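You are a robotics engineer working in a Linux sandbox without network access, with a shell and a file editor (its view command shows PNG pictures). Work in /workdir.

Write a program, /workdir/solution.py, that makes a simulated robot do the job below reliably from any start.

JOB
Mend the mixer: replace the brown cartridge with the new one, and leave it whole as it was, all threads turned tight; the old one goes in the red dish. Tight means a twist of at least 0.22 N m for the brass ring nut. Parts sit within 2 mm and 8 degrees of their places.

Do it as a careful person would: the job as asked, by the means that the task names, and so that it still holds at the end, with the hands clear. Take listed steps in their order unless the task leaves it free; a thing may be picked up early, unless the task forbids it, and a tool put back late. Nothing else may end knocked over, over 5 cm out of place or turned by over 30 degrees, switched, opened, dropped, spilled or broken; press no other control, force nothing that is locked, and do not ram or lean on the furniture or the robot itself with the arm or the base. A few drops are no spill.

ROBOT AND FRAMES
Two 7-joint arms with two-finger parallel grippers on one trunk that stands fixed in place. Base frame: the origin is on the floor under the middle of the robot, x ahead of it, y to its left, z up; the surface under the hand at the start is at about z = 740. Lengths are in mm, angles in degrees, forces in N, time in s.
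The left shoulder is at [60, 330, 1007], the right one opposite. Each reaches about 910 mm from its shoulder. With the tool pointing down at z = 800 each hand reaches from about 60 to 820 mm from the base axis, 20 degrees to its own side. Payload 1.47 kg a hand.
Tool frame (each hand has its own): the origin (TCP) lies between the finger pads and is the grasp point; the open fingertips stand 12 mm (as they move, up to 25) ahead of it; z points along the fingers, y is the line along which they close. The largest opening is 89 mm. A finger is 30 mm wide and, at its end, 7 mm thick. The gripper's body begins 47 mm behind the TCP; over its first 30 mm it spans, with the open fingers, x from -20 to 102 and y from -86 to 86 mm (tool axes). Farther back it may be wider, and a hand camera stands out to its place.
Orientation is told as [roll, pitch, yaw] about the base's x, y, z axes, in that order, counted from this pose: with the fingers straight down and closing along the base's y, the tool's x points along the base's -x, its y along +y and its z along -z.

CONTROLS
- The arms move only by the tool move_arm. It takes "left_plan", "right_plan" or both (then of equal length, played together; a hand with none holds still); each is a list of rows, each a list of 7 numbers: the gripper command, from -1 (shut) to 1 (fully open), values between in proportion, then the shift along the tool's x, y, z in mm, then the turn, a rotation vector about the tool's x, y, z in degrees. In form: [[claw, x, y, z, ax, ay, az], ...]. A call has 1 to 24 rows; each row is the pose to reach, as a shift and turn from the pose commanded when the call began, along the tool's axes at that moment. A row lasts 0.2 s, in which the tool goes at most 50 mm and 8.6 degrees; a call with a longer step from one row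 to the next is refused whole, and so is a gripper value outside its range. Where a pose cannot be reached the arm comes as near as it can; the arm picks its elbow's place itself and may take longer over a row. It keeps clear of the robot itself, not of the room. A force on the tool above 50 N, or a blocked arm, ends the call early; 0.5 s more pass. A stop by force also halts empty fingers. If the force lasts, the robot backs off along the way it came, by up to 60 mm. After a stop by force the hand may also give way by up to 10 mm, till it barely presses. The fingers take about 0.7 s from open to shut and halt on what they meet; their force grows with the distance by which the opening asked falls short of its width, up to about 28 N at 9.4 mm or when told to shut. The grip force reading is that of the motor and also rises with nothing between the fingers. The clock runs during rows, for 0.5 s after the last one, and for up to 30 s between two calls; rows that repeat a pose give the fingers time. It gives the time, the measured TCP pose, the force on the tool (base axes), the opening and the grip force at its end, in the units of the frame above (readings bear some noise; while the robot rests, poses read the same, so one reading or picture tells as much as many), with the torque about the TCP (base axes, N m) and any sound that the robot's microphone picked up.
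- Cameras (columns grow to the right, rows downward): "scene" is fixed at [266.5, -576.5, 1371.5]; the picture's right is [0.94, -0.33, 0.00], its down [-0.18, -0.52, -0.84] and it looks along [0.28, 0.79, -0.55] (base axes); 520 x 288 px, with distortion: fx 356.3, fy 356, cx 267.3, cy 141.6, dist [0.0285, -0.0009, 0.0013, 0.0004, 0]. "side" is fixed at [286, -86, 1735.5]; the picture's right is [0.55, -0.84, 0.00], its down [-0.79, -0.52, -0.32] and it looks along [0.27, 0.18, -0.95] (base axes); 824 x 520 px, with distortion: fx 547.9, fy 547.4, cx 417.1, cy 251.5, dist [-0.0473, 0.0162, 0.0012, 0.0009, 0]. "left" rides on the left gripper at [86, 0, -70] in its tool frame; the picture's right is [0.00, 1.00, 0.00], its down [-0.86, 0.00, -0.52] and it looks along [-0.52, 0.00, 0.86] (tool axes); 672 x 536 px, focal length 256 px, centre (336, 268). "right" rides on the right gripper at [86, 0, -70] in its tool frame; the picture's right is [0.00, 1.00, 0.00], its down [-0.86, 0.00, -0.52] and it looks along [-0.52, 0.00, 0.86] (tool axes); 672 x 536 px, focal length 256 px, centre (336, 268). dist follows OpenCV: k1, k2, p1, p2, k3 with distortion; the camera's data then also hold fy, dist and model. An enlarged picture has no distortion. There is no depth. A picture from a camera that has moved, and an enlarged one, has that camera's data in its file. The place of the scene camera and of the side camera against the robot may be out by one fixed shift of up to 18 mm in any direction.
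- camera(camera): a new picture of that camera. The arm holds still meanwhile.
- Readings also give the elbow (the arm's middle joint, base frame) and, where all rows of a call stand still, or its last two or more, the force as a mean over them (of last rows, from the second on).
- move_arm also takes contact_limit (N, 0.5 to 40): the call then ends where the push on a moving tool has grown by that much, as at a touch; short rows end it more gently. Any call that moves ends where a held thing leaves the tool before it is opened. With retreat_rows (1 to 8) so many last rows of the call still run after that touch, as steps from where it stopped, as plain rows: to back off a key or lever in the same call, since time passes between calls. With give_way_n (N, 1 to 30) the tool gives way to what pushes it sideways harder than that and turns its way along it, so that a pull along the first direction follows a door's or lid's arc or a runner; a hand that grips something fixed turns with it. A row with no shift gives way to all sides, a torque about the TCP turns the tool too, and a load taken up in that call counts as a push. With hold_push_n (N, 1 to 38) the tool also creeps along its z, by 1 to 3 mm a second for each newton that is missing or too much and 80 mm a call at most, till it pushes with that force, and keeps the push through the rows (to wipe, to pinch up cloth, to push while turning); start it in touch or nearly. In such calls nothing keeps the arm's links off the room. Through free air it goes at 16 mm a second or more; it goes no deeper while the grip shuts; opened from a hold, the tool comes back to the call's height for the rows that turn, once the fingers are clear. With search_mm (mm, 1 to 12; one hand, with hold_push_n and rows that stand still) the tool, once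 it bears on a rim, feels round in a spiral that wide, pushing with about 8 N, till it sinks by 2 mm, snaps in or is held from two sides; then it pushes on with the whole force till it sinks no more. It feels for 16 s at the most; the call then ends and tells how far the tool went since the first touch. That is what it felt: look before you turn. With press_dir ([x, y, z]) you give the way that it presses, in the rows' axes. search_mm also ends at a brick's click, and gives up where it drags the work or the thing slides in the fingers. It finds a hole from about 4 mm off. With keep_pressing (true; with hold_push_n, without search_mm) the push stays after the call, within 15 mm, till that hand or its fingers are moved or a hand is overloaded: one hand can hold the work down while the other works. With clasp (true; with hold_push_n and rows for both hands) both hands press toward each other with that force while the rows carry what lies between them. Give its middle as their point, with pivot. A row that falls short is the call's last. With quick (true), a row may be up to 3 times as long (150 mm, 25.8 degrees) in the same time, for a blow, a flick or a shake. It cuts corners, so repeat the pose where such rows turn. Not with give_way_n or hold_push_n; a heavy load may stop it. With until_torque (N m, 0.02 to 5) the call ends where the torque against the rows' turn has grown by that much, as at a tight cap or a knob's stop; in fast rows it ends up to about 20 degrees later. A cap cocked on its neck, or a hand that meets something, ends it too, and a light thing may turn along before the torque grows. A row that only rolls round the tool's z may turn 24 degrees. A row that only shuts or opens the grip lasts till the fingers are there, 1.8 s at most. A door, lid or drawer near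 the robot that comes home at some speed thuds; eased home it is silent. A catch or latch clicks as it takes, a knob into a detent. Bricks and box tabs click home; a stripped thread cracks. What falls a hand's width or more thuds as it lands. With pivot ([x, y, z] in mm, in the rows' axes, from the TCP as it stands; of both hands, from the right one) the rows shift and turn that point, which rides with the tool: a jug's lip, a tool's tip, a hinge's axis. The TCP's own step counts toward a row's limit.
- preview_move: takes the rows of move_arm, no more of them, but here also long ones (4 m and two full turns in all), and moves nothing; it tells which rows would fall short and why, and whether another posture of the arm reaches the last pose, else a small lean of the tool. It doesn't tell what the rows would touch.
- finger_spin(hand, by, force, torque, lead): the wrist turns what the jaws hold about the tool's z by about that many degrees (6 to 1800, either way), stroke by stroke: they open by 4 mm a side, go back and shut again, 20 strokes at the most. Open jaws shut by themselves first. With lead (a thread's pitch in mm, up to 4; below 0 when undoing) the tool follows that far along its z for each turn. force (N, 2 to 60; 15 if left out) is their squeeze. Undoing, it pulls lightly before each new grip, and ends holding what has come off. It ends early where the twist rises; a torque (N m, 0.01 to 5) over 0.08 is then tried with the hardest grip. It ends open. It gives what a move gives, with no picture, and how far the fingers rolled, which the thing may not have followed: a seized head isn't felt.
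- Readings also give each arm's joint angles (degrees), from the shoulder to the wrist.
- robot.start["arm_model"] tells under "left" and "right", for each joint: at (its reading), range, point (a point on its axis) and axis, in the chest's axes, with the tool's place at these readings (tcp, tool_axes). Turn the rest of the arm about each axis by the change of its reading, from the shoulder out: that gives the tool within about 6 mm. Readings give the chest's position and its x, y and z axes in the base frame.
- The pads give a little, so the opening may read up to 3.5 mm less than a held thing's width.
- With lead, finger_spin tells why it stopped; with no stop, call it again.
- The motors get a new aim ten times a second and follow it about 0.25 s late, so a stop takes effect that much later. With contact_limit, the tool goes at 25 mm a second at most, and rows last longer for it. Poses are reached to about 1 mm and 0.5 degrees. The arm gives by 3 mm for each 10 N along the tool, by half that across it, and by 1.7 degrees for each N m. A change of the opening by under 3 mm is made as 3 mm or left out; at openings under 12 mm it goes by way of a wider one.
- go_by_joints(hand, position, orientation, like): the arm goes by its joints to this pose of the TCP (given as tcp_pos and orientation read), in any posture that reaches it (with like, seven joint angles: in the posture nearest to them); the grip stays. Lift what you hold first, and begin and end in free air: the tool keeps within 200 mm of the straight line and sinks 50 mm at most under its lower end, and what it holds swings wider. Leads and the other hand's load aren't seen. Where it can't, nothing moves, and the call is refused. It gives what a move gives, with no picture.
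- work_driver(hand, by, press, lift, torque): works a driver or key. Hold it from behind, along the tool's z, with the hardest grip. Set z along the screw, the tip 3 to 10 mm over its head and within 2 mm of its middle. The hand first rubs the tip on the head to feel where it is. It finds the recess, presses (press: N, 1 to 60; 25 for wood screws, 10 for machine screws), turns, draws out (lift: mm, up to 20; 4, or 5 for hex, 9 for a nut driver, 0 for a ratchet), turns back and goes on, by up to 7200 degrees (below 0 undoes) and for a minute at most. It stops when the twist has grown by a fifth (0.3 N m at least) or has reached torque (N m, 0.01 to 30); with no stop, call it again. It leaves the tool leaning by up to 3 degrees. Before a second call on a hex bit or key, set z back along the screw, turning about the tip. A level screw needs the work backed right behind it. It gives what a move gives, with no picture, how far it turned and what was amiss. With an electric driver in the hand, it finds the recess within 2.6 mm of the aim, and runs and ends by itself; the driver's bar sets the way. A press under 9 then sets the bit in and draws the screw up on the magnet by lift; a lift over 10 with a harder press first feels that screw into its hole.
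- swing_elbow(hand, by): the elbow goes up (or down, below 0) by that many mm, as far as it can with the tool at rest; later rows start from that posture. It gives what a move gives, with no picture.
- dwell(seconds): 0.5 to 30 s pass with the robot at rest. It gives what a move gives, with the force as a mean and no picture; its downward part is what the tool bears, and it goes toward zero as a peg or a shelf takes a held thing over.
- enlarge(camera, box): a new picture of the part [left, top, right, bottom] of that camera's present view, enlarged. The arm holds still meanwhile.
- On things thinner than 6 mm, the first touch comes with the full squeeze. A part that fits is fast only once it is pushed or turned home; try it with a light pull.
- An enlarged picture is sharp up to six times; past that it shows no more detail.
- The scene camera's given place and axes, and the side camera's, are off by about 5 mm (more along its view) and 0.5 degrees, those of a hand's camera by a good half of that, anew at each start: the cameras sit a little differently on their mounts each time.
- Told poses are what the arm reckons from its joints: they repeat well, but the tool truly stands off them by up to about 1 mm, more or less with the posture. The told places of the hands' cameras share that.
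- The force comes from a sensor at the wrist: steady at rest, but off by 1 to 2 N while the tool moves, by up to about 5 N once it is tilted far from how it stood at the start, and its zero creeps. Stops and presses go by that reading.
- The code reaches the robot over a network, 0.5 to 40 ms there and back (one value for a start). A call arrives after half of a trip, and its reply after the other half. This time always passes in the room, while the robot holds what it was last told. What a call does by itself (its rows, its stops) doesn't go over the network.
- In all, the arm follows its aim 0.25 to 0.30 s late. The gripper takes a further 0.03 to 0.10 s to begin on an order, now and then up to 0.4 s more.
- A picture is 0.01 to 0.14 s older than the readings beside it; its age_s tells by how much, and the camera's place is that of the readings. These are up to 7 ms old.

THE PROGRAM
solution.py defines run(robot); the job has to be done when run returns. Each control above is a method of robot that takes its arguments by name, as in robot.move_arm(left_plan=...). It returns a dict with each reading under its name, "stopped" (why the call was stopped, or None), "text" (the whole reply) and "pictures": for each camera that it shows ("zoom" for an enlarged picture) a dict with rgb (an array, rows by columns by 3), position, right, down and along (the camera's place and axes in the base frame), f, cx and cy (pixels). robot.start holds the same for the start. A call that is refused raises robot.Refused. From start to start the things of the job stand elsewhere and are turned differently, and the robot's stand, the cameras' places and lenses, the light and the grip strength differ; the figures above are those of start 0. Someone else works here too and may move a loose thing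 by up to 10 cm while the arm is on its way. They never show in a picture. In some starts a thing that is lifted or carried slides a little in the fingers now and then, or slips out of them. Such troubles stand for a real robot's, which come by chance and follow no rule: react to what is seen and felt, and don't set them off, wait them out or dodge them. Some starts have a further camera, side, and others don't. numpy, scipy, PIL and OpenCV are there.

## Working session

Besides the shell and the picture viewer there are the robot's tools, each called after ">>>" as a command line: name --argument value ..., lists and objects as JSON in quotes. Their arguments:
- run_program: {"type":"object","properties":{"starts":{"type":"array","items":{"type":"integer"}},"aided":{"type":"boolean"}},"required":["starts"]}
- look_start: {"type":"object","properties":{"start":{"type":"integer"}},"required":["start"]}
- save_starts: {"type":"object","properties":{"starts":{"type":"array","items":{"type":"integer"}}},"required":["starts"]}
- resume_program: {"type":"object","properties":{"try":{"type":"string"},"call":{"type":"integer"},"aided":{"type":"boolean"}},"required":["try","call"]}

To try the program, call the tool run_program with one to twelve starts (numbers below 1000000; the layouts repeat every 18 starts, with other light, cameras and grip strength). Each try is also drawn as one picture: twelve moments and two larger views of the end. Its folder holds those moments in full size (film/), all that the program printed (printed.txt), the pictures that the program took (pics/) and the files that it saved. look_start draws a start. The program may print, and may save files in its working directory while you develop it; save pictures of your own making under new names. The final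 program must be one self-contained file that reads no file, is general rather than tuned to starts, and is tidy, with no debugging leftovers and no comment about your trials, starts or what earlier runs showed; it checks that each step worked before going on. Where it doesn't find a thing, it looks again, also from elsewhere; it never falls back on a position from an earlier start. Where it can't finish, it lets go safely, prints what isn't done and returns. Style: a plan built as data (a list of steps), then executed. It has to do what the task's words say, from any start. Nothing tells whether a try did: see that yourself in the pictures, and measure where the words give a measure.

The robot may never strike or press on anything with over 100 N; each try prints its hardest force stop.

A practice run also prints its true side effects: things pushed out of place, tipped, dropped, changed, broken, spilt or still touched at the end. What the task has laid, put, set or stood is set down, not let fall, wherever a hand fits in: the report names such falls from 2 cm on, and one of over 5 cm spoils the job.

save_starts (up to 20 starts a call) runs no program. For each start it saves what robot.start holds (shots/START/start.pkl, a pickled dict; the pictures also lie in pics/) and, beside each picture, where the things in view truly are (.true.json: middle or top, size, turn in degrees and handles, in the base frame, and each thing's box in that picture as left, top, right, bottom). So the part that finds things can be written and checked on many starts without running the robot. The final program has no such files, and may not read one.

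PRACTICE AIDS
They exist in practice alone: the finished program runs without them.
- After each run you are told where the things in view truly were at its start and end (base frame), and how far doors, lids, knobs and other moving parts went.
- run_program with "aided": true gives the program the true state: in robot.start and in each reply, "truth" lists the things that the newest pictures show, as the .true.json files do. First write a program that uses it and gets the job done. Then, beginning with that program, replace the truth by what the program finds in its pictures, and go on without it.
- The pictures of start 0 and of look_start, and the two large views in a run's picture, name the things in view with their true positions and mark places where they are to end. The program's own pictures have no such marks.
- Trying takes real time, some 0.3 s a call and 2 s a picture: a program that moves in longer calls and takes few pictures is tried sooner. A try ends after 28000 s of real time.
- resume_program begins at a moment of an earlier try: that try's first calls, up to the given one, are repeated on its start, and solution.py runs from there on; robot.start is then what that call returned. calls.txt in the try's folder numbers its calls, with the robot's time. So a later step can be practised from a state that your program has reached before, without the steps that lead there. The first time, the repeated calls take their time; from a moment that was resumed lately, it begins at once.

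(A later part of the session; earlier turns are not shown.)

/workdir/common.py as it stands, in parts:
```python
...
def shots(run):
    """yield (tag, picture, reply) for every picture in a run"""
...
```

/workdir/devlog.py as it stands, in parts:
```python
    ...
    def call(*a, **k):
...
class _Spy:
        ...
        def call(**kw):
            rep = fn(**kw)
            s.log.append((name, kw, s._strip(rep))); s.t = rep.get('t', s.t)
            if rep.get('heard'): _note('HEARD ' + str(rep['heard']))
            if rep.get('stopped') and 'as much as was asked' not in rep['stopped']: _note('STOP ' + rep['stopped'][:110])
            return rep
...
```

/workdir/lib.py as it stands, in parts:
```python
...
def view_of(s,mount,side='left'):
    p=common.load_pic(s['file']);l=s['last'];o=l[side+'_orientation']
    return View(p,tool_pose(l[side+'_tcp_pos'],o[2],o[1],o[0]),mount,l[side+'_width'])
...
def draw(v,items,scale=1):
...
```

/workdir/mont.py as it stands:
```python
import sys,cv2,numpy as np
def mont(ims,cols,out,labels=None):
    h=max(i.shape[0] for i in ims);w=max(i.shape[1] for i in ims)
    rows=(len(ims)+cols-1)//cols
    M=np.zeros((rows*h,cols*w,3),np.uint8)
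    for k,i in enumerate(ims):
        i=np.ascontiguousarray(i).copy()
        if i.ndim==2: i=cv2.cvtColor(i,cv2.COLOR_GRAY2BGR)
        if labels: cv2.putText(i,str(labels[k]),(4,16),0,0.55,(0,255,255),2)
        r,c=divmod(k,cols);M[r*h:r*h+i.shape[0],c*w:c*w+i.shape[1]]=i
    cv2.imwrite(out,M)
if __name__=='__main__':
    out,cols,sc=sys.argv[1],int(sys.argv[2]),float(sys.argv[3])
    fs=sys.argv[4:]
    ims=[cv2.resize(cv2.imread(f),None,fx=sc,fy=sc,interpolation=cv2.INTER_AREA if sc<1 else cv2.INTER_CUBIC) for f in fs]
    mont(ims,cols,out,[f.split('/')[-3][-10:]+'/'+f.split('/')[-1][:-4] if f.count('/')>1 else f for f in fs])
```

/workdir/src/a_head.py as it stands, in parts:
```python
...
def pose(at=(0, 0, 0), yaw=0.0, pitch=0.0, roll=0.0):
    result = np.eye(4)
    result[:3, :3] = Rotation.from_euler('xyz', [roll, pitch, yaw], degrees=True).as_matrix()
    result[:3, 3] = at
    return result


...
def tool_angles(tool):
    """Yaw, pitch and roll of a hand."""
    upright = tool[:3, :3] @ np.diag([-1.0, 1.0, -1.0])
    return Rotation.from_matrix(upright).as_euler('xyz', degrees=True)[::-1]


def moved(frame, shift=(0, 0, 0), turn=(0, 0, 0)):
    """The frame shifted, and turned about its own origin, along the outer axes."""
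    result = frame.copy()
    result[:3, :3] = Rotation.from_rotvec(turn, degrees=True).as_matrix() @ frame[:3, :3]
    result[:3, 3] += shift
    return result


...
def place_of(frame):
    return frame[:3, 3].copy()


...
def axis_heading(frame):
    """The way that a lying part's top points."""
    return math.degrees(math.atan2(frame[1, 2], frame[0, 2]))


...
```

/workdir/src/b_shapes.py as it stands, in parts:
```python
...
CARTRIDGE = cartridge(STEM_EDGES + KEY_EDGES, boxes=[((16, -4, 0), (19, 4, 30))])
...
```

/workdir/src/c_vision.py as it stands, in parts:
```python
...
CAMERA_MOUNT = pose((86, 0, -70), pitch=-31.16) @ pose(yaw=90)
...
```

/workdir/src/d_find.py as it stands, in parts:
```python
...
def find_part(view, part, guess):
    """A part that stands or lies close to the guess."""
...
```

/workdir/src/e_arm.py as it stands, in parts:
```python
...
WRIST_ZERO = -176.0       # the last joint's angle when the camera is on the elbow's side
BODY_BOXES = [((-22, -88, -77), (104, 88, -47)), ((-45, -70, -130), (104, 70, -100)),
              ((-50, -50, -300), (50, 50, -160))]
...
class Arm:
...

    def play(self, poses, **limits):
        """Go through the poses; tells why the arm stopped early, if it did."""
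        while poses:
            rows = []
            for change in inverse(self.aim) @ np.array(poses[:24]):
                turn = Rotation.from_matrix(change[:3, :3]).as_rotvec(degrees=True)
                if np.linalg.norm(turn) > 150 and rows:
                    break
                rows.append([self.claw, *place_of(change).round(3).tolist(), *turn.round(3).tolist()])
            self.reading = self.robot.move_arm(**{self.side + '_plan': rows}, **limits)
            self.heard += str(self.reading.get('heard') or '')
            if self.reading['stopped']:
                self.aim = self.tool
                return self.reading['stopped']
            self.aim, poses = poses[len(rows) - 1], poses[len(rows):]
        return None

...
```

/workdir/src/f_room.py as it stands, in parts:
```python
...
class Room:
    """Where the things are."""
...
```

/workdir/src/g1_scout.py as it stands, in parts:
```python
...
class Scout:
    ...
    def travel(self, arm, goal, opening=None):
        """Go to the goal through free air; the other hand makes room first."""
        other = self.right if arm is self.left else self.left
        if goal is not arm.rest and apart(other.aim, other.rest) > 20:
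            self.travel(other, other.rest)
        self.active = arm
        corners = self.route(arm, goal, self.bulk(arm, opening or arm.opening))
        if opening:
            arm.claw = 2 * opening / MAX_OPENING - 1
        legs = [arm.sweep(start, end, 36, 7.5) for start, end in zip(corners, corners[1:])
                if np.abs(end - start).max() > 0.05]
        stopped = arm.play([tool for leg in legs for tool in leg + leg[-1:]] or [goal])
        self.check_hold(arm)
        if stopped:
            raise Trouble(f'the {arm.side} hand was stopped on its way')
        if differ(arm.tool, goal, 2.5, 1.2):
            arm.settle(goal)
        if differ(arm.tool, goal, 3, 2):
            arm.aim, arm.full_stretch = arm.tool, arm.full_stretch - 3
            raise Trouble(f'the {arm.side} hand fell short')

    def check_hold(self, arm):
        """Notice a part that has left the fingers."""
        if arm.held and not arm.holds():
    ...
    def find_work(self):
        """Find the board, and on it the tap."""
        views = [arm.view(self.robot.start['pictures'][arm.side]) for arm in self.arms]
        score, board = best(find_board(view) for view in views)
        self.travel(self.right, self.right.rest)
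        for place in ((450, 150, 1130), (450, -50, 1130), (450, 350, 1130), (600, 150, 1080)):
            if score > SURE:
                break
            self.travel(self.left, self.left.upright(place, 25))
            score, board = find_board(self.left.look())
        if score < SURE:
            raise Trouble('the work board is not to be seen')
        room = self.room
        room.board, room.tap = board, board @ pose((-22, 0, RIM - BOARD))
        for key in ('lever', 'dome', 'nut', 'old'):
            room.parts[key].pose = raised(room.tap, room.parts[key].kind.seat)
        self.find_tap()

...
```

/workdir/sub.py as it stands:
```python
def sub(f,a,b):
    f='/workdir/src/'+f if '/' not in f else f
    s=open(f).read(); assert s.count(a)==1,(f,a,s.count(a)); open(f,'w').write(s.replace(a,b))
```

>>> run_program --starts '[8]' --aided true

```text
start 8: the program ran to its end; ended at 96 s after 37 calls; force stops 1, the hardest at 58 N; side effects: mixer body tipped; mixer body was pushed out of place; picture: runs/013_start8/film.png
truly, at the start (base frame, mm): new cartridge middle [681.0, -17.0, 757.0], turned 95.0 degrees; chrome dome cover middle [527.0, 190.0, 867.0], turned -90.0 degrees; chrome mixer lever middle [496.0, 190.0, 891.0], turned -90.0 degrees; red dish top [475.0, -22.0, 753.0], turned -90.0 degrees; red dish middle [475.0, -22.0, 760.0], turned -90.0 degrees; mixer tap body middle [503.0, 190.0, 803.0], turned -90.0 degrees; blue work board middle [505.0, 190.0, 744.0], turned -90.0 degrees
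truly, at the end (base frame, mm): new cartridge middle [681.0, -17.0, 757.0], turned 95.0 degrees; chrome dome cover middle [535.0, 386.0, 780.0], turned 88.0 degrees; chrome mixer lever middle [505.0, 410.0, 771.0], turned 102.0 degrees; red dish top [475.0, -22.0, 753.0], turned -90.0 degrees; red dish middle [475.0, -22.0, 760.0], turned -90.0 degrees; blue work board middle [505.0, 190.0, 744.0], turned -90.0 degrees; mixer tap body middle [507.0, 326.0, 799.0], turned 87.0 degrees; mixer tap leaflet middle [868.0, 148.0, 873.0], turned -86.0 degrees
, 91.0, -142.0] [-83.0, -377.0, 1264.0] [390.0, 30.0, 103.0] 34 
joints 6.2 [461.0, 330.0, 1046.0] [14.0, -16.0, -12.0, 120.0, -4.0, 76.0, -147.0] [34.0, 348.0, 1303.0] [433.0, 30.0, 88.0] 29 
go 8.2 [526.0, 190.0, 941.0] [22.0, 4.0, -5.0, 116.0, 0.0, 59.0, -155.0] [131.0, 307.0, 1295.0] [448.0, 25.0, 72.0] 21 
go 14.3 [526.0, 189.0, 942.0] [26.0, 5.0, -9.0, 116.0, 1.0, 60.0, 24.0] [132.0, 304.0, 1295.0] [449.0, 205.0, 72.0] 200 
go 18.7 [526.0, 190.0, 941.0] [29.0, 5.0, -13.0, 116.0, 1.0, 59.0, 154.0] [131.0, 304.0, 1295.0] [448.0, 335.0, 72.0] 330 
go 29.0 [526.0, 190.0, 941.0] [15.0, 5.0, 2.0, 116.0, 0.0, 60.0, -155.0] [134.0, 309.0, 1295.0] [449.0, 25.0, 72.0] 21 
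the left hand was stopped on its way
go 31.4 [487.0, 281.0, 910.0] [9.0, -8.0, -4.0, 138.0, 4.0, 43.0, -110.0] [70.0, 332.0, 1304.0] [351.0, 69.0, 55.0] 66 
go 34.0 [529.0, 189.0, 1000.0] [16.0, 3.0, 1.0, 107.0, -1.0, 70.0, -154.0] [127.0, 310.0, 1296.0] [482.0, 26.0, 83.0] 22 
go 37.3 [660.0, -18.0, 899.0] [27.0, 54.0, 7.0, 48.0, -6.0, 79.0, -148.0] [295.0, 203.0, 1138.0] [633.0, 30.0, 91.0] 28 
the left hand fell short
go 41.9 [548.0, -186.0, 900.0] [45.0, 67.0, 9.0, 24.0, -9.0, 89.0, -148.0] [260.0, 120.0, 1074.0] [648.0, 30.0, 100.0] 28 SHORT
the left hand fell short
go 53.0 [548.0, -186.0, 899.0] [53.0, 69.0, -30.0, 23.0, 28.0, 91.0, 114.0] [257.0, 116.0, 1071.0] [648.0, 300.0, 100.0] 290 SHORT
go 57.4 [450.0, 400.0, 830.0] [46.0, -1.0, -56.0, 143.0, -1.0, 38.0, 21.0] [108.0, 343.0, 1300.0] [328.0, 200.0, 50.0] 197 
go 61.0 [677.0, 140.0, 941.0] [47.0, 48.0, -52.0, 67.0, 36.0, 81.0, 133.0] [252.0, 183.0, 1180.0] [597.0, 330.0, 86.0] 309 
go 71.1 [677.0, 140.0, 940.0] [17.0, 37.0, 0.0, 69.0, -0.0, 74.0, -155.0] [270.0, 265.0, 1208.0] [598.0, 25.0, 86.0] 21 
go 74.3 [330.0, 330.0, 1097.0] [12.0, -41.0, -8.0, 130.0, -5.0, 90.0, -144.0] [-86.0, 369.0, 1263.0] [389.0, 30.0, 103.0] 32 
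go 78.2 [660.0, -18.0, 900.0] [28.0, 54.0, 5.0, 47.0, -4.0, 79.0, -148.0] [294.0, 200.0, 1137.0] [634.0, 30.0, 92.0] 28 
go 82.0 [330.0, 330.0, 1097.0] [11.0, -40.0, -7.0, 130.0, -4.0, 91.0, -144.0] [-86.0, 364.0, 1264.0] [390.0, 30.0, 103.0] 32 
go 87.5 [600.0, 50.0, 950.0] [32.0, 41.0, 5.0, 61.0, -4.0, 77.0, -148.0] [254.0, -202.0, 1194.0] [613.0, 30.0, 90.0] 28 
go 91.0 [330.0, -330.0, 1097.0] [16.0, -41.0, -10.0, 130.0, -6.0, 90.0, -142.0] [-86.0, -380.0, 1262.0] [388.0, 30.0, 103.0] 34 
go 95.5 [599.0, 50.0, 950.0] [29.0, 42.0, 11.0, 61.0, -8.0, 78.0, 24.0] [259.0, -209.0, 1192.0] [613.0, 200.0, 90.0] 200
```

```bash
cd /workdir && python - <<'E'
from sub import sub
sub('e_arm.py','''    def play(self, poses, **limits):''','''    def unfold(self):
        """Go to rest with the elbow straight up: from that posture the arm reaches all round."""
        self.reading = self.robot.go_by_joints(hand=self.side, position=place_of(self.rest).tolist(),
                                               orientation=tool_angles(self.rest)[::-1].tolist(), like=ELBOW_UP)
        self.aim = self.tool

    def play(self, poses, **limits):''')
sub('e_arm.py','''BODY_BOXES =''','''ELBOW_UP = [0, -40, 0, 130, 0, 90, WRIST_ZERO + 30]
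BODY_BOXES =''')
sub('g1_scout.py','''            arm.aim, arm.full_stretch = arm.tool, arm.full_stretch - 3
''','''            arm.aim, arm.full_stretch = arm.tool, arm.full_stretch - 3
            if goal is not arm.rest:
                self.travel(arm, arm.rest)
                arm.unfold()
''')
sub('g1_scout.py','''        self.travel(self.right, self.right.rest)
        for place in''','''        for arm in (self.right, self.left):
            arm.unfold()
        for place in''')
E
sed -n '/stand the new/,/pull off the lever/p' runs/012_start17/trace.txt | grep -v "find_flat\|locate(\|= inspect\|parking\|turning_pl\|list1) -> None\|= pick -> True\|= lift\|settle" | sed 's/pop//g; s/new cartridge/new/g; s/ F \[.*//' | cut -c1-165 | head -120
```

```text
  17   44.8 carry_out(stand the new ready)
  18   46.0     travel(left, T[673.0, -7.8, 957.2, 1.4, -6.9, -4.0], 89.00) -> None at T[672.8, -7.6, 957.3, 1.3, -6.8, -4.1] w 88.9
  19   46.0     candidates(new, P[696.2, -20.6, 769.0, 179.7, 0.0], 120) -> list3
  20   46.0     find_part(new, P[762.2, 47.4, 766.5, -15.0, 90.0]) -> (0.60, P[762.0, 48.1, 766.5, -17.8, 90.0])
  21   46.0     find_part(new, P[770.2, 49.4, 757.5, -15.0, 90.0]) -> (0.76, P[771.4, 49.5, 757.4, -17.9, 90.1])
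  22   46.0     find_part(new, P[798.2, 41.4, 757.5, 165.0, 90.0]) -> (0.30, P[799.9, 40.0, 757.4, 161.1, 90.0])
  22   46.0   choose(new, list288) -> None
  22   46.0   choose(new, list41) -> Move(107 left hold P[20.9, 3.3, 9.1, -171.0, 71.9] -> P[675.6, 279.6, 766.4, 82.1, 90.1])
  22   46.0   pick(new, Move(107 left hold P[20.9, 3.3, 9.1, -171.0, 71.9] -> P[675.6, 279.6, 766.4, 82.1, 90.1]))
  24   57.6     travel(left, T[780.1, 46.7, 826.5, 162.1, 18.0, 0.0], 57.00) -> None at T[780.3, 46.7, 826.7, 162.0, 17.8, 0.2] w 56.8
  25   57.6     find_part(new, P[771.4, 49.5, 757.4, -17.9, 90.1]) -> (0.67, P[770.5, 50.3, 757.1, -18.4, 90.1])
  27   61.3     touch(left, T[779.2, 47.4, 778.3, 161.6, 18.0, 0.0], 5, 5) -> False at T[779.2, 47.1, 778.4, 161.4, 18.4, -0.3] w 56.8
  28   61.3     find_part(new, P[770.5, 50.3, 757.1, -18.4, 90.1]) -> (0.53, P[770.5, 49.8, 757.0, -17.4, 90.1])
  29   62.7   = pick -> False
  31   69.6     travel(left, T[721.8, 69.4, 951.6, 9.5, -13.8, -8.2], 89.00) -> None at T[720.6, 68.6, 951.0, 9.4, -14.1, -7.9] w 88.9
  32   69.6     candidates(new, P[770.5, 50.3, 769.0, 179.7, 0.0], 120) -> list4
  33   69.6     find_part(new, P[770.5, 48.3, 757.5, -15.0, 90.0]) -> (0.80, P[771.3, 49.9, 757.4, -18.4, 90.1])
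  34   69.6     find_part(new, P[764.5, 48.3, 766.5, -15.0, 90.0]) -> (0.60, P[763.2, 51.6, 766.4, -18.9, 90.0])
  35   69.6     find_part(new, P[774.5, 46.3, 740.0, 179.7, 0.0]) -> (0.17, P[772.9, 48.0, 740.0, 85.2, 0.0])
  36   69.6     find_part(new, P[798.5, 42.3, 757.5, 165.0, 90.0]) -> (0.30, P[800.1, 39.5, 757.4, 159.3, 90.0])
  36   69.6   choose(new, list288) -> None
  36   69.6   choose(new, list41) -> Move(107 left hold P[20.9, 3.3, 9.1, -171.0, 71.9] -> P[675.3, 279.7, 766.4, 81.6, 90.1])
  36   69.6   pick(new, Move(107 left hold P[20.9, 3.3, 9.1, -171.0, 71.9] -> P[675.3, 279.7, 766.4, 81.6, 90.1]))
  38   81.2     travel(left, T[780.0, 47.0, 826.5, 161.6, 18.0, -0.0], 57.00) -> None at T[780.0, 47.0, 826.8, 161.7, 18.2, -0.2] w 56.8
  39   81.2     find_part(new, P[771.3, 49.9, 757.4, -18.4, 90.1]) -> (0.54, P[770.2, 50.0, 757.2, -17.3, 90.1])
  39   81.2   = pick -> False
  41   88.5     travel(left, T[722.6, 69.0, 951.6, 9.5, -13.8, -8.2], 89.00) -> None at T[722.1, 68.1, 951.9, 9.7, -14.3, -8.2] w 88.9
  42   88.5     candidates(new, P[771.3, 49.9, 769.0, 179.7, 0.0], 120) -> list4
  43   88.5     find_part(new, P[769.3, 47.9, 757.5, -15.0, 90.0]) -> (0.81, P[771.9, 50.0, 757.4, -18.4, 90.1])
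  44   88.5     find_part(new, P[763.3, 47.9, 766.5, -15.0, 90.0]) -> (0.61, P[763.1, 50.6, 766.4, -18.0, 90.0])
  45   88.5     find_part(new, P[799.3, 41.9, 757.5, 165.0, 90.0]) -> (0.29, P[800.6, 39.7, 757.4, 158.9, 90.0])
  46   88.5     find_part(new, P[767.3, 43.9, 740.0, 179.7, 0.0]) -> (0.18, P[773.9, 48.5, 740.0, 77.0, 0.0])
  46   88.5   choose(new, list288) -> None
  46   88.5   choose(new, list41) -> Move(107 left hold P[20.9, 3.3, 9.1, -171.0, 71.9] -> P[675.3, 279.7, 766.4, 81.6, 90.1])
  46   88.5   pick(new, Move(107 left hold P[20.9, 3.3, 9.1, -171.0, 71.9] -> P[675.3, 279.7, 766.4, 81.6, 90.1]))
  48  100.1     travel(left, T[780.5, 47.1, 826.5, 161.6, 18.0, 0.0], 57.00) -> None at T[780.4, 46.9, 826.2, 161.4, 18.1, -0.4] w 56.8
  49  100.1     find_part(new, P[771.9, 50.0, 757.4, -18.4, 90.1]) -> (0.55, P[770.3, 50.1, 757.1, -17.4, 90.1])
  49  100.1   = pick -> False
  51  107.3     travel(left, T[723.1, 69.2, 951.6, 9.5, -13.8, -8.2], 89.00) -> None at T[722.1, 68.5, 951.0, 9.5, -14.2, -8.3] w 88.9
  52  107.3     candidates(new, P[771.9, 50.0, 769.0, 179.7, 0.0], 120) -> list4
  53  107.3     find_part(new, P[769.9, 48.0, 757.5, -15.0, 90.0]) -> (0.79, P[771.1, 49.6, 757.4, -18.4, 90.1])
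  54  107.3     find_part(new, P[763.9, 48.0, 766.5, -15.0, 90.0]) -> (0.60, P[763.2, 51.4, 766.4, -19.0, 90.0])
  55  107.3     find_part(new, P[799.9, 42.0, 757.5, 165.0, 90.0]) -> (0.30, P[800.4, 39.2, 757.4, 158.9, 90.0])
  56  107.3     find_part(new, P[773.9, 46.0, 740.0, 179.7, 0.0]) -> (0.18, P[773.0, 47.9, 740.0, 83.4, 0.0])
  56  107.3   choose(new, list288) -> None
  56  107.3   choose(new, list41) -> Move(107 left hold P[20.9, 3.3, 9.1, -171.0, 71.9] -> P[675.3, 279.7, 766.4, 81.6, 90.1])
  56  107.3   pick(new, Move(107 left hold P[20.9, 3.3, 9.1, -171.0, 71.9] -> P[675.3, 279.7, 766.4, 81.6, 90.1]))
  58  118.6     travel(left, T[779.8, 46.7, 826.5, 161.6, 18.0, 0.0], 57.00) -> None at T[779.0, 45.3, 825.8, 161.7, 18.0, 0.0] w 56.8
  59  118.6     find_part(new, P[771.1, 49.6, 757.4, -18.4, 90.1]) -> (0.66, P[770.2, 50.3, 757.1, -18.5, 90.1])
  62  122.9     touch(left, T[778.9, 47.4, 778.3, 161.5, 18.0, 0.0], 5, 5) -> False at T[778.7, 47.7, 777.7, 161.3, 18.1, 0.0] w 56.8
  63  122.9     find_part(new, P[770.2, 50.3, 757.1, -18.5, 90.1]) -> (0.52, P[770.5, 49.5, 757.0, -17.0, 90.1])
  64  124.3   = pick -> False
  66  131.2     travel(left, T[721.5, 69.5, 951.6, 9.5, -13.8, -8.2], 89.00) -> None at T[720.3, 69.2, 951.6, 9.6, -14.0, -7.8] w 88.9
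  67  131.2     candidates(new, P[770.2, 50.3, 769.0, 179.7, 0.0], 120) -> list4
  68  131.2     find_part(new, P[770.2, 48.3, 757.5, -15.0, 90.0]) -> (0.82, P[771.8, 49.9, 757.4, -18.4, 90.1])
  69  131.2     find_part(new, P[764.2, 50.3, 766.5, -15.0, 90.0]) -> (0.62, P[763.1, 50.6, 766.5, -17.9, 90.0])
  70  131.2     find_part(new, P[798.2, 42.3, 757.5, 165.0, 90.0]) -> (0.28, P[800.5, 39.7, 757.4, 158.7, 90.0])
  71  131.2     find_part(new, P[774.2, 46.3, 740.0, 179.7, 0.0]) -> (0.18, P[773.4, 48.3, 740.0, 79.7, 0.0])
  71  131.2   choose(new, list288) -> None
  71  131.2   choose(new, list41) -> Move(107 left hold P[20.9, 3.3, 9.1, -171.0, 71.9] -> P[675.3, 279.7, 766.4, 81.6, 90.1])
  71  131.2   pick(new, Move(107 left hold P[20.9, 3.3, 9.1, -171.0, 71.9] -> P[675.3, 279.7, 766.4, 81.6, 90.1]))
  73  142.7     travel(left, T[780.4, 47.1, 826.5, 161.6, 18.0, 0.0], 57.00) -> None at T[779.7, 47.4, 825.2, 161.7, 18.1, -0.1] w 56.8
  74  142.7     find_part(new, P[771.8, 49.9, 757.4, -18.4, 90.1]) -> (0.67, P[770.6, 50.3, 757.2, -18.4, 90.1])
  75  145.7     touch(left, T[779.3, 47.4, 778.3, 161.6, 18.0, 0.0], 5, 5) -> False at T[779.1, 47.6, 777.3, 161.7, 18.1, -0.1] w 56.8
  76  145.7     find_part(new, P[770.6, 50.3, 757.2, -18.4, 90.1]) -> (0.54, P[770.6, 49.8, 757.0, -17.0, 90.1])
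  77  147.0   = pick -> False
  79  153.9     travel(left, T[721.9, 69.5, 951.6, 9.5, -13.8, -8.2], 89.00) -> None at T[720.3, 69.1, 950.8, 9.6, -14.2, -8.2] w 88.9
  80  153.9     candidates(new, P[770.6, 50.3, 769.0, 179.7, 0.0], 120) -> list4
  81  153.9     find_part(new, P[770.6, 48.3, 757.5, -15.0, 90.0]) -> (0.80, P[771.1, 49.9, 757.4, -18.5, 90.1])
  82  153.9     find_part(new, P[764.6, 48.3, 766.5, -15.0, 90.0]) -> (0.60, P[763.0, 51.8, 766.4, -18.9, 90.0])
  83  153.9     find_part(new, P[798.6, 42.3, 757.5, 165.0, 90.0]) -> (0.30, P[800.0, 39.7, 757.4, 159.1, 90.0])
  84  153.9     find_part(new, P[774.6, 46.3, 740.0, 179.7, 0.0]) -> (0.19, P[772.8, 48.2, 740.0, 80.4, 0.0])
  84  153.9   choose(new, list288) -> None
  84  153.9   choose(new, list41) -> Move(107 left hold P[20.7, 4.4, 9.1, -168.0, 71.9] -> P[675.2, 279.7, 766.4, 81.5, 90.1])
  84  153.9   pick(new, Move(107 left hold P[20.7, 4.4, 9.1, -168.0, 71.9] -> P[675.2, 279.7, 766.4, 81.5, 90.1]))
  86  164.8     travel(left, T[779.8, 47.0, 826.5, 161.5, 18.0, 0.0], 57.00) -> None at T[778.9, 47.5, 826.3, 161.5, 18.1, -0.3] w 56.8
  87  164.8     find_part(new, P[771.1, 49.9, 757.4, -18.5, 90.1]) -> (0.54, P[770.2, 50.1, 757.2, -17.4, 90.1])
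  87  164.8   = pick -> False
  89  172.1     travel(left, T[722.4, 69.1, 951.6, 9.5, -13.8, -8.2], 89.00) -> None at T[721.1, 68.9, 951.0, 9.6, -14.3, -8.1] w 88.9
  90  172.1     candidates(new, P[771.1, 49.9, 769.0, 179.7, 0.0], 120) -> list4
  91  172.1     find_part(new, P[769.1, 47.9, 757.5, -15.0, 90.0]) -> (0.81, P[771.7, 49.6, 757.4, -18.4, 90.1])
  92  172.1     find_part(new, P[763.1, 47.9, 766.5, -15.0, 90.0]) -> (0.61, P[763.0, 50.3, 766.4, -18.0, 90.0])
  93  172.1     find_part(new, P[799.1, 41.9, 757.5, 165.0, 90.0]) -> (0.29, P[800.4, 39.4, 757.4, 158.8, 90.0])
  94  172.1     find_part(new, P[775.1, 45.9, 740.0, 179.7, 0.0]) -> (0.18, P[773.4, 48.0, 740.0, 79.8, 0.0])
  94  172.1   choose(new, list288) -> None
  94  172.1   choose(new, list41) -> Move(107 left hold P[20.9, 3.3, 9.1, -171.0, 71.9] -> P[675.3, 279.7, 766.4, 81.6, 90.1])
  94  172.1   pick(new, Move(107 left hold P[20.9, 3.3, 9.1, -171.0, 71.9] -> P[675.3, 279.7, 766.4, 81.6, 90.1]))
  96  183.1     travel(left, T[780.4, 46.7, 826.5, 161.6, 18.0, 0.0], 57.00) -> None at T[779.4, 47.0, 825.9, 161.9, 18.1, -0.1] w 56.8
  97  183.1     find_part(new, P[771.7, 49.6, 757.4, -18.4, 90.1]) -> (0.68, P[770.5, 50.5, 757.1, -18.4, 90.1])
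  98  186.0     touch(left, T[779.2, 47.6, 778.2, 161.6, 18.0, 0.0], 5, 5) -> False at T[778.8, 48.0, 777.4, 161.9, 18.2, -0.1] w 56.8
  99  186.0     find_part(new, P[770.5, 50.5, 757.1, -18.4, 90.1]) -> (0.55, P[770.4, 49.8, 756.9, -17.0, 90.1])
 100  187.4   = pick -> False
 102  194.2     travel(left, T[721.8, 69.7, 951.6, 9.5, -13.8, -8.2], 89.00) -> None at T[721.2, 69.7, 950.6, 9.4, -14.0, -8.2] w 88.9
 103  194.2     candidates(new, P[770.5, 50.5, 769.0, 179.7, 0.0], 120) -> list4
 104  194.2     find_part(new, P[768.5, 48.5, 757.5, -15.0, 90.0]) -> (0.77, P[771.1, 50.2, 757.4, -18.4, 90.1])
 105  194.2     find_part(new, P[764.5, 48.5, 766.5, -15.0, 90.0]) -> (0.59, P[763.1, 52.0, 766.4, -18.9, 90.0])
 106  194.2     find_part(new, P[774.5, 46.5, 740.0, 179.7, 0.0]) -> (0.19, P[773.0, 48.5, 740.0, 83.0, 0.0])
 107  194.2     find_part(new, P[798.5, 42.5, 757.5, 165.0, 90.0]) -> (0.28, P[799.8, 40.3, 757.4, 160.8, 90.0])
 107  194.2   choose(new, list288) -> None
 107  194.2   choose(new, list41) -> Move(107 left hold P[20.9, 3.3, 9.1, -171.0, 71.9] -> P[675.3, 279.7, 766.4, 81.6, 90.1])
 107  194.2   pick(new, Move(107 left hold P[20.9, 3.3, 9.1, -171.0, 71.9] -> P[675.3, 279.7, 766.4, 81.6, 90.1]))
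 109  205.9     travel(left, T[779.8, 47.4, 826.6, 161.6, 18.0, 0.0], 57.00) -> None at T[779.1, 47.8, 825.7, 161.7, 18.0, -0.3] w 56.8
 110  205.9     find_part(new, P[771.1, 50.2, 757.4, -18.4, 90.1]) -> (0.55, P[770.3, 50.1, 757.2, -17.3, 90.1])
 110  205.9   = pick -> False
 112  213.3     travel(left, T[722.4, 69.4, 951.6, 9.5, -13.8, -8.2], 89.00) -> None at T[721.3, 69.9, 950.8, 9.7, -13.9, -8.2] w 88.9
 113  213.3     candidates(new, P[771.1, 50.2, 769.0, 179.7, 0.0], 120) -> list4
 114  213.3     find_part(new, P[769.1, 48.2, 757.5, -15.0, 90.0]) -> (0.81, P[771.6, 50.4, 757.4, -18.5, 90.1])
 115  213.3     find_part(new, P[763.1, 48.2, 766.5, -15.0, 90.0]) -> (0.61, P[763.6, 52.2, 766.4, -18.9, 90.0])
 116  213.3     find_part(new, P[799.1, 42.2, 757.5, 165.0, 90.0]) -> (0.32, P[800.0, 40.6, 757.4, 160.9, 90.0])
 117  213.3     find_part(new, P[775.1, 46.2, 740.0, 179.7, 0.0]) -> (0.15, P[778.0, 47.6, 740.0, 82.6, 0.0])
 117  213.3   choose(new, list288) -> None
 117  213.3   choose(new, list41) -> Move(107 left hold P[20.7, 4.4, 9.1, -168.0, 71.9] -> P[675.3, 279.7, 766.4, 81.5, 90.1])
 117  213.3   pick(new, Move(107 left hold P[20.7, 4.4, 9.1, -168.0, 71.9] -> P[675.3, 279.7, 766.4, 81.5, 90.1]))
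 119  224.7     travel(left, T[780.3, 47.5, 826.5, 161.5, 18.0, 0.0], 57.00) -> None at T[779.6, 47.4, 825.5, 161.8, 18.0, 0.0] w 56.8
 120  224.7     find_part(new, P[771.6, 50.4, 757.4, -18.5, 90.1]) -> (0.55, P[770.3, 50.3, 757.2, -17.4, 90.1])
 122  228.3     touch(left, T[779.1, 47.6, 778.3, 162.6, 18.0, 0.0], 5, 5) -> False at T[779.6, 47.7, 778.3, 162.3, 18.1, 0.0] w 56.8
 123  228.3     find_part(new, P[770.3, 50.3, 757.2, -17.4, 90.1]) -> (0.53, P[770.5, 50.0, 757.1, -17.2, 90.1])
 124  229.7   = pick -> False
 126  236.7     travel(left, T[721.6, 69.5, 951.6, 9.5, -13.8, -8.2], 89.00) -> None at T[721.4, 69.2, 951.7, 9.2, -14.1, -8.1] w 88.9
 127  236.7     candidates(new, P[770.3, 50.3, 769.0, 179.7, 0.0], 120) -> list4
```

```bash
cd /workdir && cat > t22.py <<'E'
# usage: t22.py run call[,call..] : redo the finder of those calls from the trace and draw it
exec(open('lib.py').read())
import re
run=sys.argv[1];calls=list(map(int,sys.argv[2].split(',')))
T=open(f'runs/{run}/trace.txt').read().split('\n')
def parse(p):
    x,y,z,h,t=eval(p)
    return pose((x,y,z),h,90) if t>45 else pose((x,y,z),h)
mount=None
for l in T:
    m=re.search(r'fit_mount.*-> \(P(\[.*?\])',l)
    if m: x,y,z,h,t=eval(m[1]);mount=pose((x,y,z),pitch=-t)@pose(yaw=h)
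S={s['i']:s for s in common.shots(run)}
def getview(c): return view_of(S[c],mount if S[c]['cam']!='right' else CAMERA_MOUNT,'left')
if __name__=='__main__':
  ims=[]
  for c in calls:
    v=getview(c);items=[]
    for l in T:
        if l[:4].strip()==str(c):
            m=re.search(r'find_part\((.*?), P(\[.*?\])\)',l)
            if m:
                part=next(p for p in Room().parts.values() if p.name==m[1]);sc,f=find_part(v,part,parse(m[2]));print(c,round(sc,2),place_of(f),f[:3,0],axis_heading(f));items.append((part.kind.shape,f))
    ims.append(draw(v,items))
  mont(ims,min(len(ims),2),'v/a.png',calls)
E
python t22.py 012_start17 21,25,28,39;  sed -n '/stand the new/,/pull off the lever/p' runs/012_start17/trace.txt | grep -v "find_flat\|locate(\|= inspect\|parking\|turning_pl\|list1) -> None\|= pick -> True\|= lift\|settle" | sed 's/pop//g; s/new cartridge/new/g; s/ F \[/F[/' | cut -c1-185 | tail -48
```

```text
21 0.75 [771.21  49.71 757.37] [0.05 0.15 0.99] -17.988649409817512
25 0.66 [770.59  50.15 757.16] [0.05 0.15 0.99] -18.510842895667267
28 0.64 [770.62  50.07 756.93] [0.05 0.15 0.99] -18.392606504514692
39 0.67 [770.4   50.23 757.13] [0.05 0.15 0.99] -18.506651754743377
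 142  258.8     find_part(new, P[764.3, 48.3, 766.5, -15.0, 90.0]) -> (0.60, P[764.0, 51.9, 766.4, -18.9, 90.0])
 143  258.8     find_part(new, P[800.3, 42.3, 757.5, 165.0, 90.0]) -> (0.16, P[802.1, 41.8, 757.5, 160.8, 90.0])
 144  258.8     find_part(new, P[774.3, 46.3, 740.0, 179.7, 0.0]) -> (0.19, P[774.0, 48.6, 740.0, 76.1, 0.0])
 144  258.8   choose(new, list288) -> None
 144  258.8   choose(new, list41) -> Move(108 left hold P[20.9, 3.3, 9.1, -171.0, 71.9] -> P[675.3, 279.7, 766.4, 81.6, 90.1])
 144  258.8   pick(new, Move(108 left hold P[20.9, 3.3, 9.1, -171.0, 71.9] -> P[675.3, 279.7, 766.4, 81.6, 90.1]))
 146  271.5     travel(left, T[780.8, 47.1, 826.5, 161.6, 18.0, 0.0], 57.00) -> None at T[781.0, 48.3, 827.0, 161.5, 18.1, -0.3] w 56.8F[-0.2, 0.1, 0.3] tw 0.01 
 147  271.5     find_part(new, P[772.2, 50.0, 757.4, -18.4, 90.1]) -> (0.65, P[769.9, 50.7, 757.1, -18.5, 90.1])
 149  275.1     touch(left, T[778.6, 47.8, 778.3, 161.5, 18.0, 0.0], 5, 5) -> False at T[778.6, 46.9, 778.1, 161.7, 18.1, 0.3] w 56.8F[0.0, -0.3, 0.6] tw 0.03 
 150  275.1     find_part(new, P[769.9, 50.7, 757.1, -18.5, 90.1]) -> (0.65, P[770.8, 50.2, 756.9, -18.3, 90.1])
 154  279.2     grip(left, 0) -> None at T[779.0, 47.5, 778.6, 161.9, 18.1, -0.2] w 34.3F[0.0, -0.6, 0.4] tw 0.02 
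 154  279.2     lift(left, new, 35.00)
 155  281.5       touch(left, T[779.4, 47.3, 813.1, 161.7, 18.0, 0.0], 9, 4) -> False at T[779.4, 47.3, 813.3, 161.9, 18.1, -0.2] w 34.3F[0.1, -0.6, -0.5] tw 0.03 
 156  281.5       find_in_hand(P[771.2, 50.0, 791.6, -18.3, 90.1]) -> (0.72, P[771.0, 50.1, 790.9, -17.8, 89.7])
 156  281.5       look_in_hand(left) -> True hold P[21.7, 5.2, 9.0, -166.7, 72.2]
 156  281.5   put(left)
 158  289.5     travel(left, T[678.3, 288.3, 823.6, -100.0, 17.6, -4.6]) -> None at T[677.4, 287.8, 822.9, -100.0, 17.5, -4.4] w 34.3F[-0.2, -0.3, -0.3] tw 0.00 
 159  289.5     find_in_hand(P[674.4, 279.1, 800.7, 81.5, 90.2]) -> (0.67, P[674.4, 279.5, 800.3, 81.8, 97.2])
 159  289.5     look_in_hand(left) -> True hold P[23.0, 5.1, 5.8, -167.6, 65.2]
 161  295.2     touch(left, T[677.5, 285.2, 778.9, -99.9, 24.6, -3.7], 3, 2.50) -> True at T[676.7, 284.7, 788.8, -99.6, 24.5, -3.3] w 34.3F[0.3, -0.4, 0.7] tw 0.02 
 161  295.2     lower(left, T[677.5, 285.2, 789.9, -99.9, 24.6, -3.7], 4) -> -1.12 at T[676.7, 284.7, 788.8, -99.6, 24.5, -3.3] w 34.3F[0.3, -0.4, 0.7] tw 0.02 
 161  295.2     release(left, P[675.3, 279.7, 766.4, 81.6, 90.1])
 162  296.3       grip(left, 57.00) -> None at T[676.7, 284.7, 788.8, -99.6, 24.5, -3.3] w 56.3F[0.0, -0.5, 0.5] tw 0.02 
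 164  297.4     find_part(new, P[675.3, 279.7, 766.4, 81.6, 90.1]) -> (0.71, P[673.6, 278.4, 766.4, 81.9, 90.1])
 164  297.4   = put -> True
 164  297.4   choose(new, list288) -> Move(103 left hold P[14.3, 2.3, 54.0, -171.0, 104.9] -> P[680.4, 289.3, 748.9, 120.0, 0.0])
 164  297.4   pick(new, Move(103 left hold P[14.3, 2.3, 54.0, -171.0, 104.9] -> P[680.4, 289.3, 748.9, 120.0, 0.0]))
 165  302.3     travel(left, T[681.3, 331.9, 828.8, -98.1, -15.0, 0.0], 46.00) -> None at T[681.1, 332.0, 828.1, -98.2, -14.8, 0.0] w 46.4F[-0.1, -0.2, 0.5] tw 0.02 
 166  302.3     find_part(new, P[673.6, 278.4, 766.4, 81.9, 90.1]) -> (0.81, P[673.7, 278.1, 766.3, 81.9, 90.1])
 167  305.3     touch(left, T[681.4, 331.6, 780.7, -98.1, -15.0, 0.0], 5, 5) -> False at T[680.8, 332.1, 779.7, -98.2, -14.7, 0.0] w 46.4F[0.2, 0.0, 0.6] tw 0.01 
 168  305.3     find_part(new, P[673.7, 278.1, 766.3, 81.9, 90.1]) -> (0.76, P[673.7, 278.5, 766.6, 81.7, 90.1])
 170  307.7     grip(left, 0) -> None at T[682.0, 331.8, 781.4, -98.2, -15.2, -0.1] w 23.5F[0.2, -0.1, 0.5] tw 0.02 
 170  307.7     lift(left, new, 35.00)
 171  310.1       touch(left, T[681.5, 332.0, 816.0, -98.3, -15.0, 0.0], 9, 4) -> False at T[682.0, 331.2, 817.1, -98.2, -15.2, -0.1] w 23.5F[0.3, 0.0, -0.2] tw 0.00 
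 172  310.1       find_in_hand(P[673.7, 277.9, 802.3, 81.7, 90.1]) -> (0.76, P[673.7, 277.4, 802.1, 81.3, 90.5])
 172  310.1       look_in_hand(left) -> True hold P[15.1, 2.9, 54.3, -169.2, 104.7]
 172  310.1   put(left)
 174  318.7     travel(left, P[670.3, 301.0, 838.2, -49.2, 104.7]) -> None at P[671.4, 300.7, 839.5, -49.1, 104.6] w 23.5F[-0.1, -1.6, -0.4] tw 0.19 
 175  318.7     find_in_hand(P[681.6, 289.0, 785.3, 120.1, 0.1]) -> (0.72, P[681.5, 288.8, 785.6, 119.7, 0.5])
 175  318.7     look_in_hand(left) -> True hold P[14.9, 3.0, 54.1, -168.7, 105.0]
 177  324.7     touch(left, P[670.3, 300.7, 792.0, -48.7, 105.0], 3, 2.50) -> True at P[671.4, 300.3, 803.7, -48.6, 105.1] w 23.5F[-0.2, -1.8, 0.5] tw 0.21 
 177  324.7     lower(left, P[670.3, 300.7, 803.0, -48.7, 105.0], 4) -> 0.74 at P[671.4, 300.3, 803.7, -48.6, 105.1] w 23.5F[-0.2, -1.8, 0.5] tw 0.21 
 177  324.7     release(left, P[680.4, 289.3, 748.9, 120.0, 0.0])
 178  325.8       grip(left, 46.00) -> None at P[671.3, 300.3, 803.6, -48.6, 105.1] w 46.4F[-0.2, -1.9, 0.2] tw 0.23 
 180  326.9     find_part(new, P[680.4, 289.3, 748.9, 120.0, 0.0]) -> (0.80, P[681.0, 288.4, 749.1, 119.3, 0.1])
 180  326.9   = put -> True
 180  326.9   choose(new, list1) -> Move(8 left hold T[0.1, -0.0, 66.4, -30.0, 0.1, -0.0] -> P[677.1, 139.6, 819.0, 179.7, 0.0])
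 180  326.9 carry_out(pull off the lever)
```

View /workdir/v/a.png

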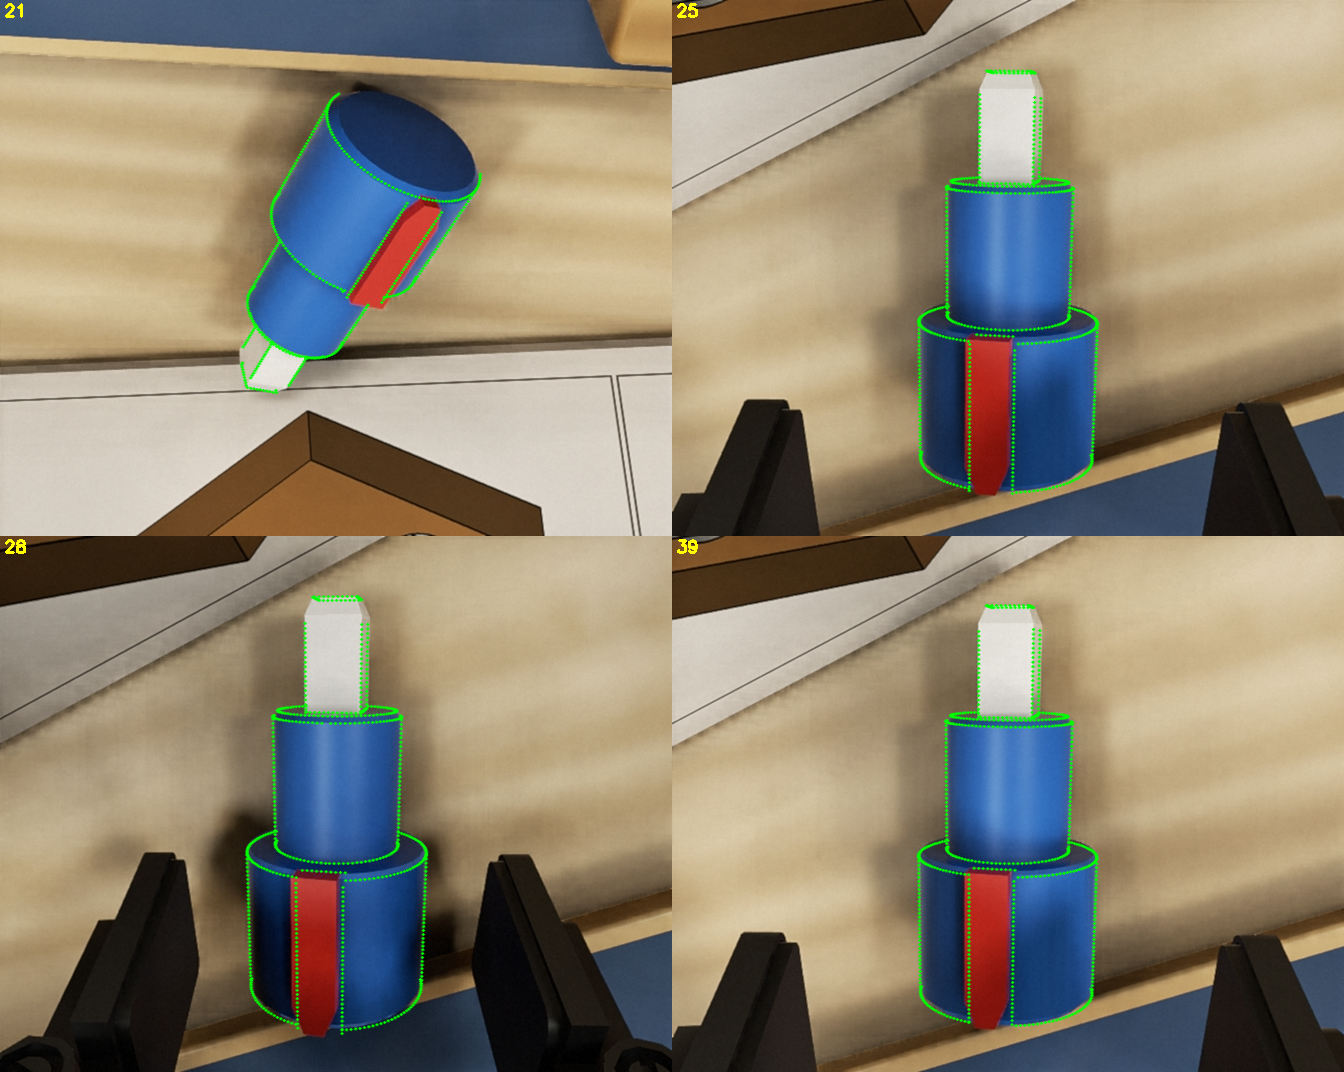

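```bash
cd /workdir && cat > t23.py <<'E'
import sys;sys.argv=['','012_start17','21'];__name__='x'
exec(open('t22.py').read())
part=Room().parts['new']
sc,f0=find_part(getview(21),part,parse('[770.2,49.4,757.5,-15,90]'))
rng=np.random.default_rng(0);bad=[]
for c in (25,28,39,49,63,76):
    v=getview(c);out=[]
    for k in range(8):
        g=moved(f0,(*rng.normal(0,1,2),0),(0,0,rng.normal(0,1)))
        sc,f=find_part(v,part,g);out.append('%.2f/%.0f'%(sc,np.degrees(np.arctan2(f[1,0],f[2,0]))))
        if sc<.57 and len(bad)<2: bad.append(draw(v,[(CARTRIDGE,f)]))
    print(c,*out)
if bad: mont(bad,2,'v/a.png')
E
python t23.py
```

```text
25 0.66/9 0.66/9 0.66/9 0.66/9 0.66/9 0.66/9 0.66/9 0.66/9
28 0.62/9 0.63/9 0.63/9 0.62/9 0.62/9 0.62/9 0.62/9 0.63/9
39 0.54/-3 0.54/-3 0.54/-3 0.54/-3 0.54/-3 0.54/-3 0.54/-3 0.54/-3
49 0.55/-3 0.55/-3 0.55/-3 0.55/-3 0.55/-3 0.55/-3 0.55/-3 0.55/-3
63 0.51/87 0.51/87 0.51/87 0.51/87 0.51/87 0.51/87 0.51/87 0.51/87
76 0.53/87 0.53/87 0.53/87 0.53/87 0.53/87 0.53/87 0.53/87 0.53/87
```

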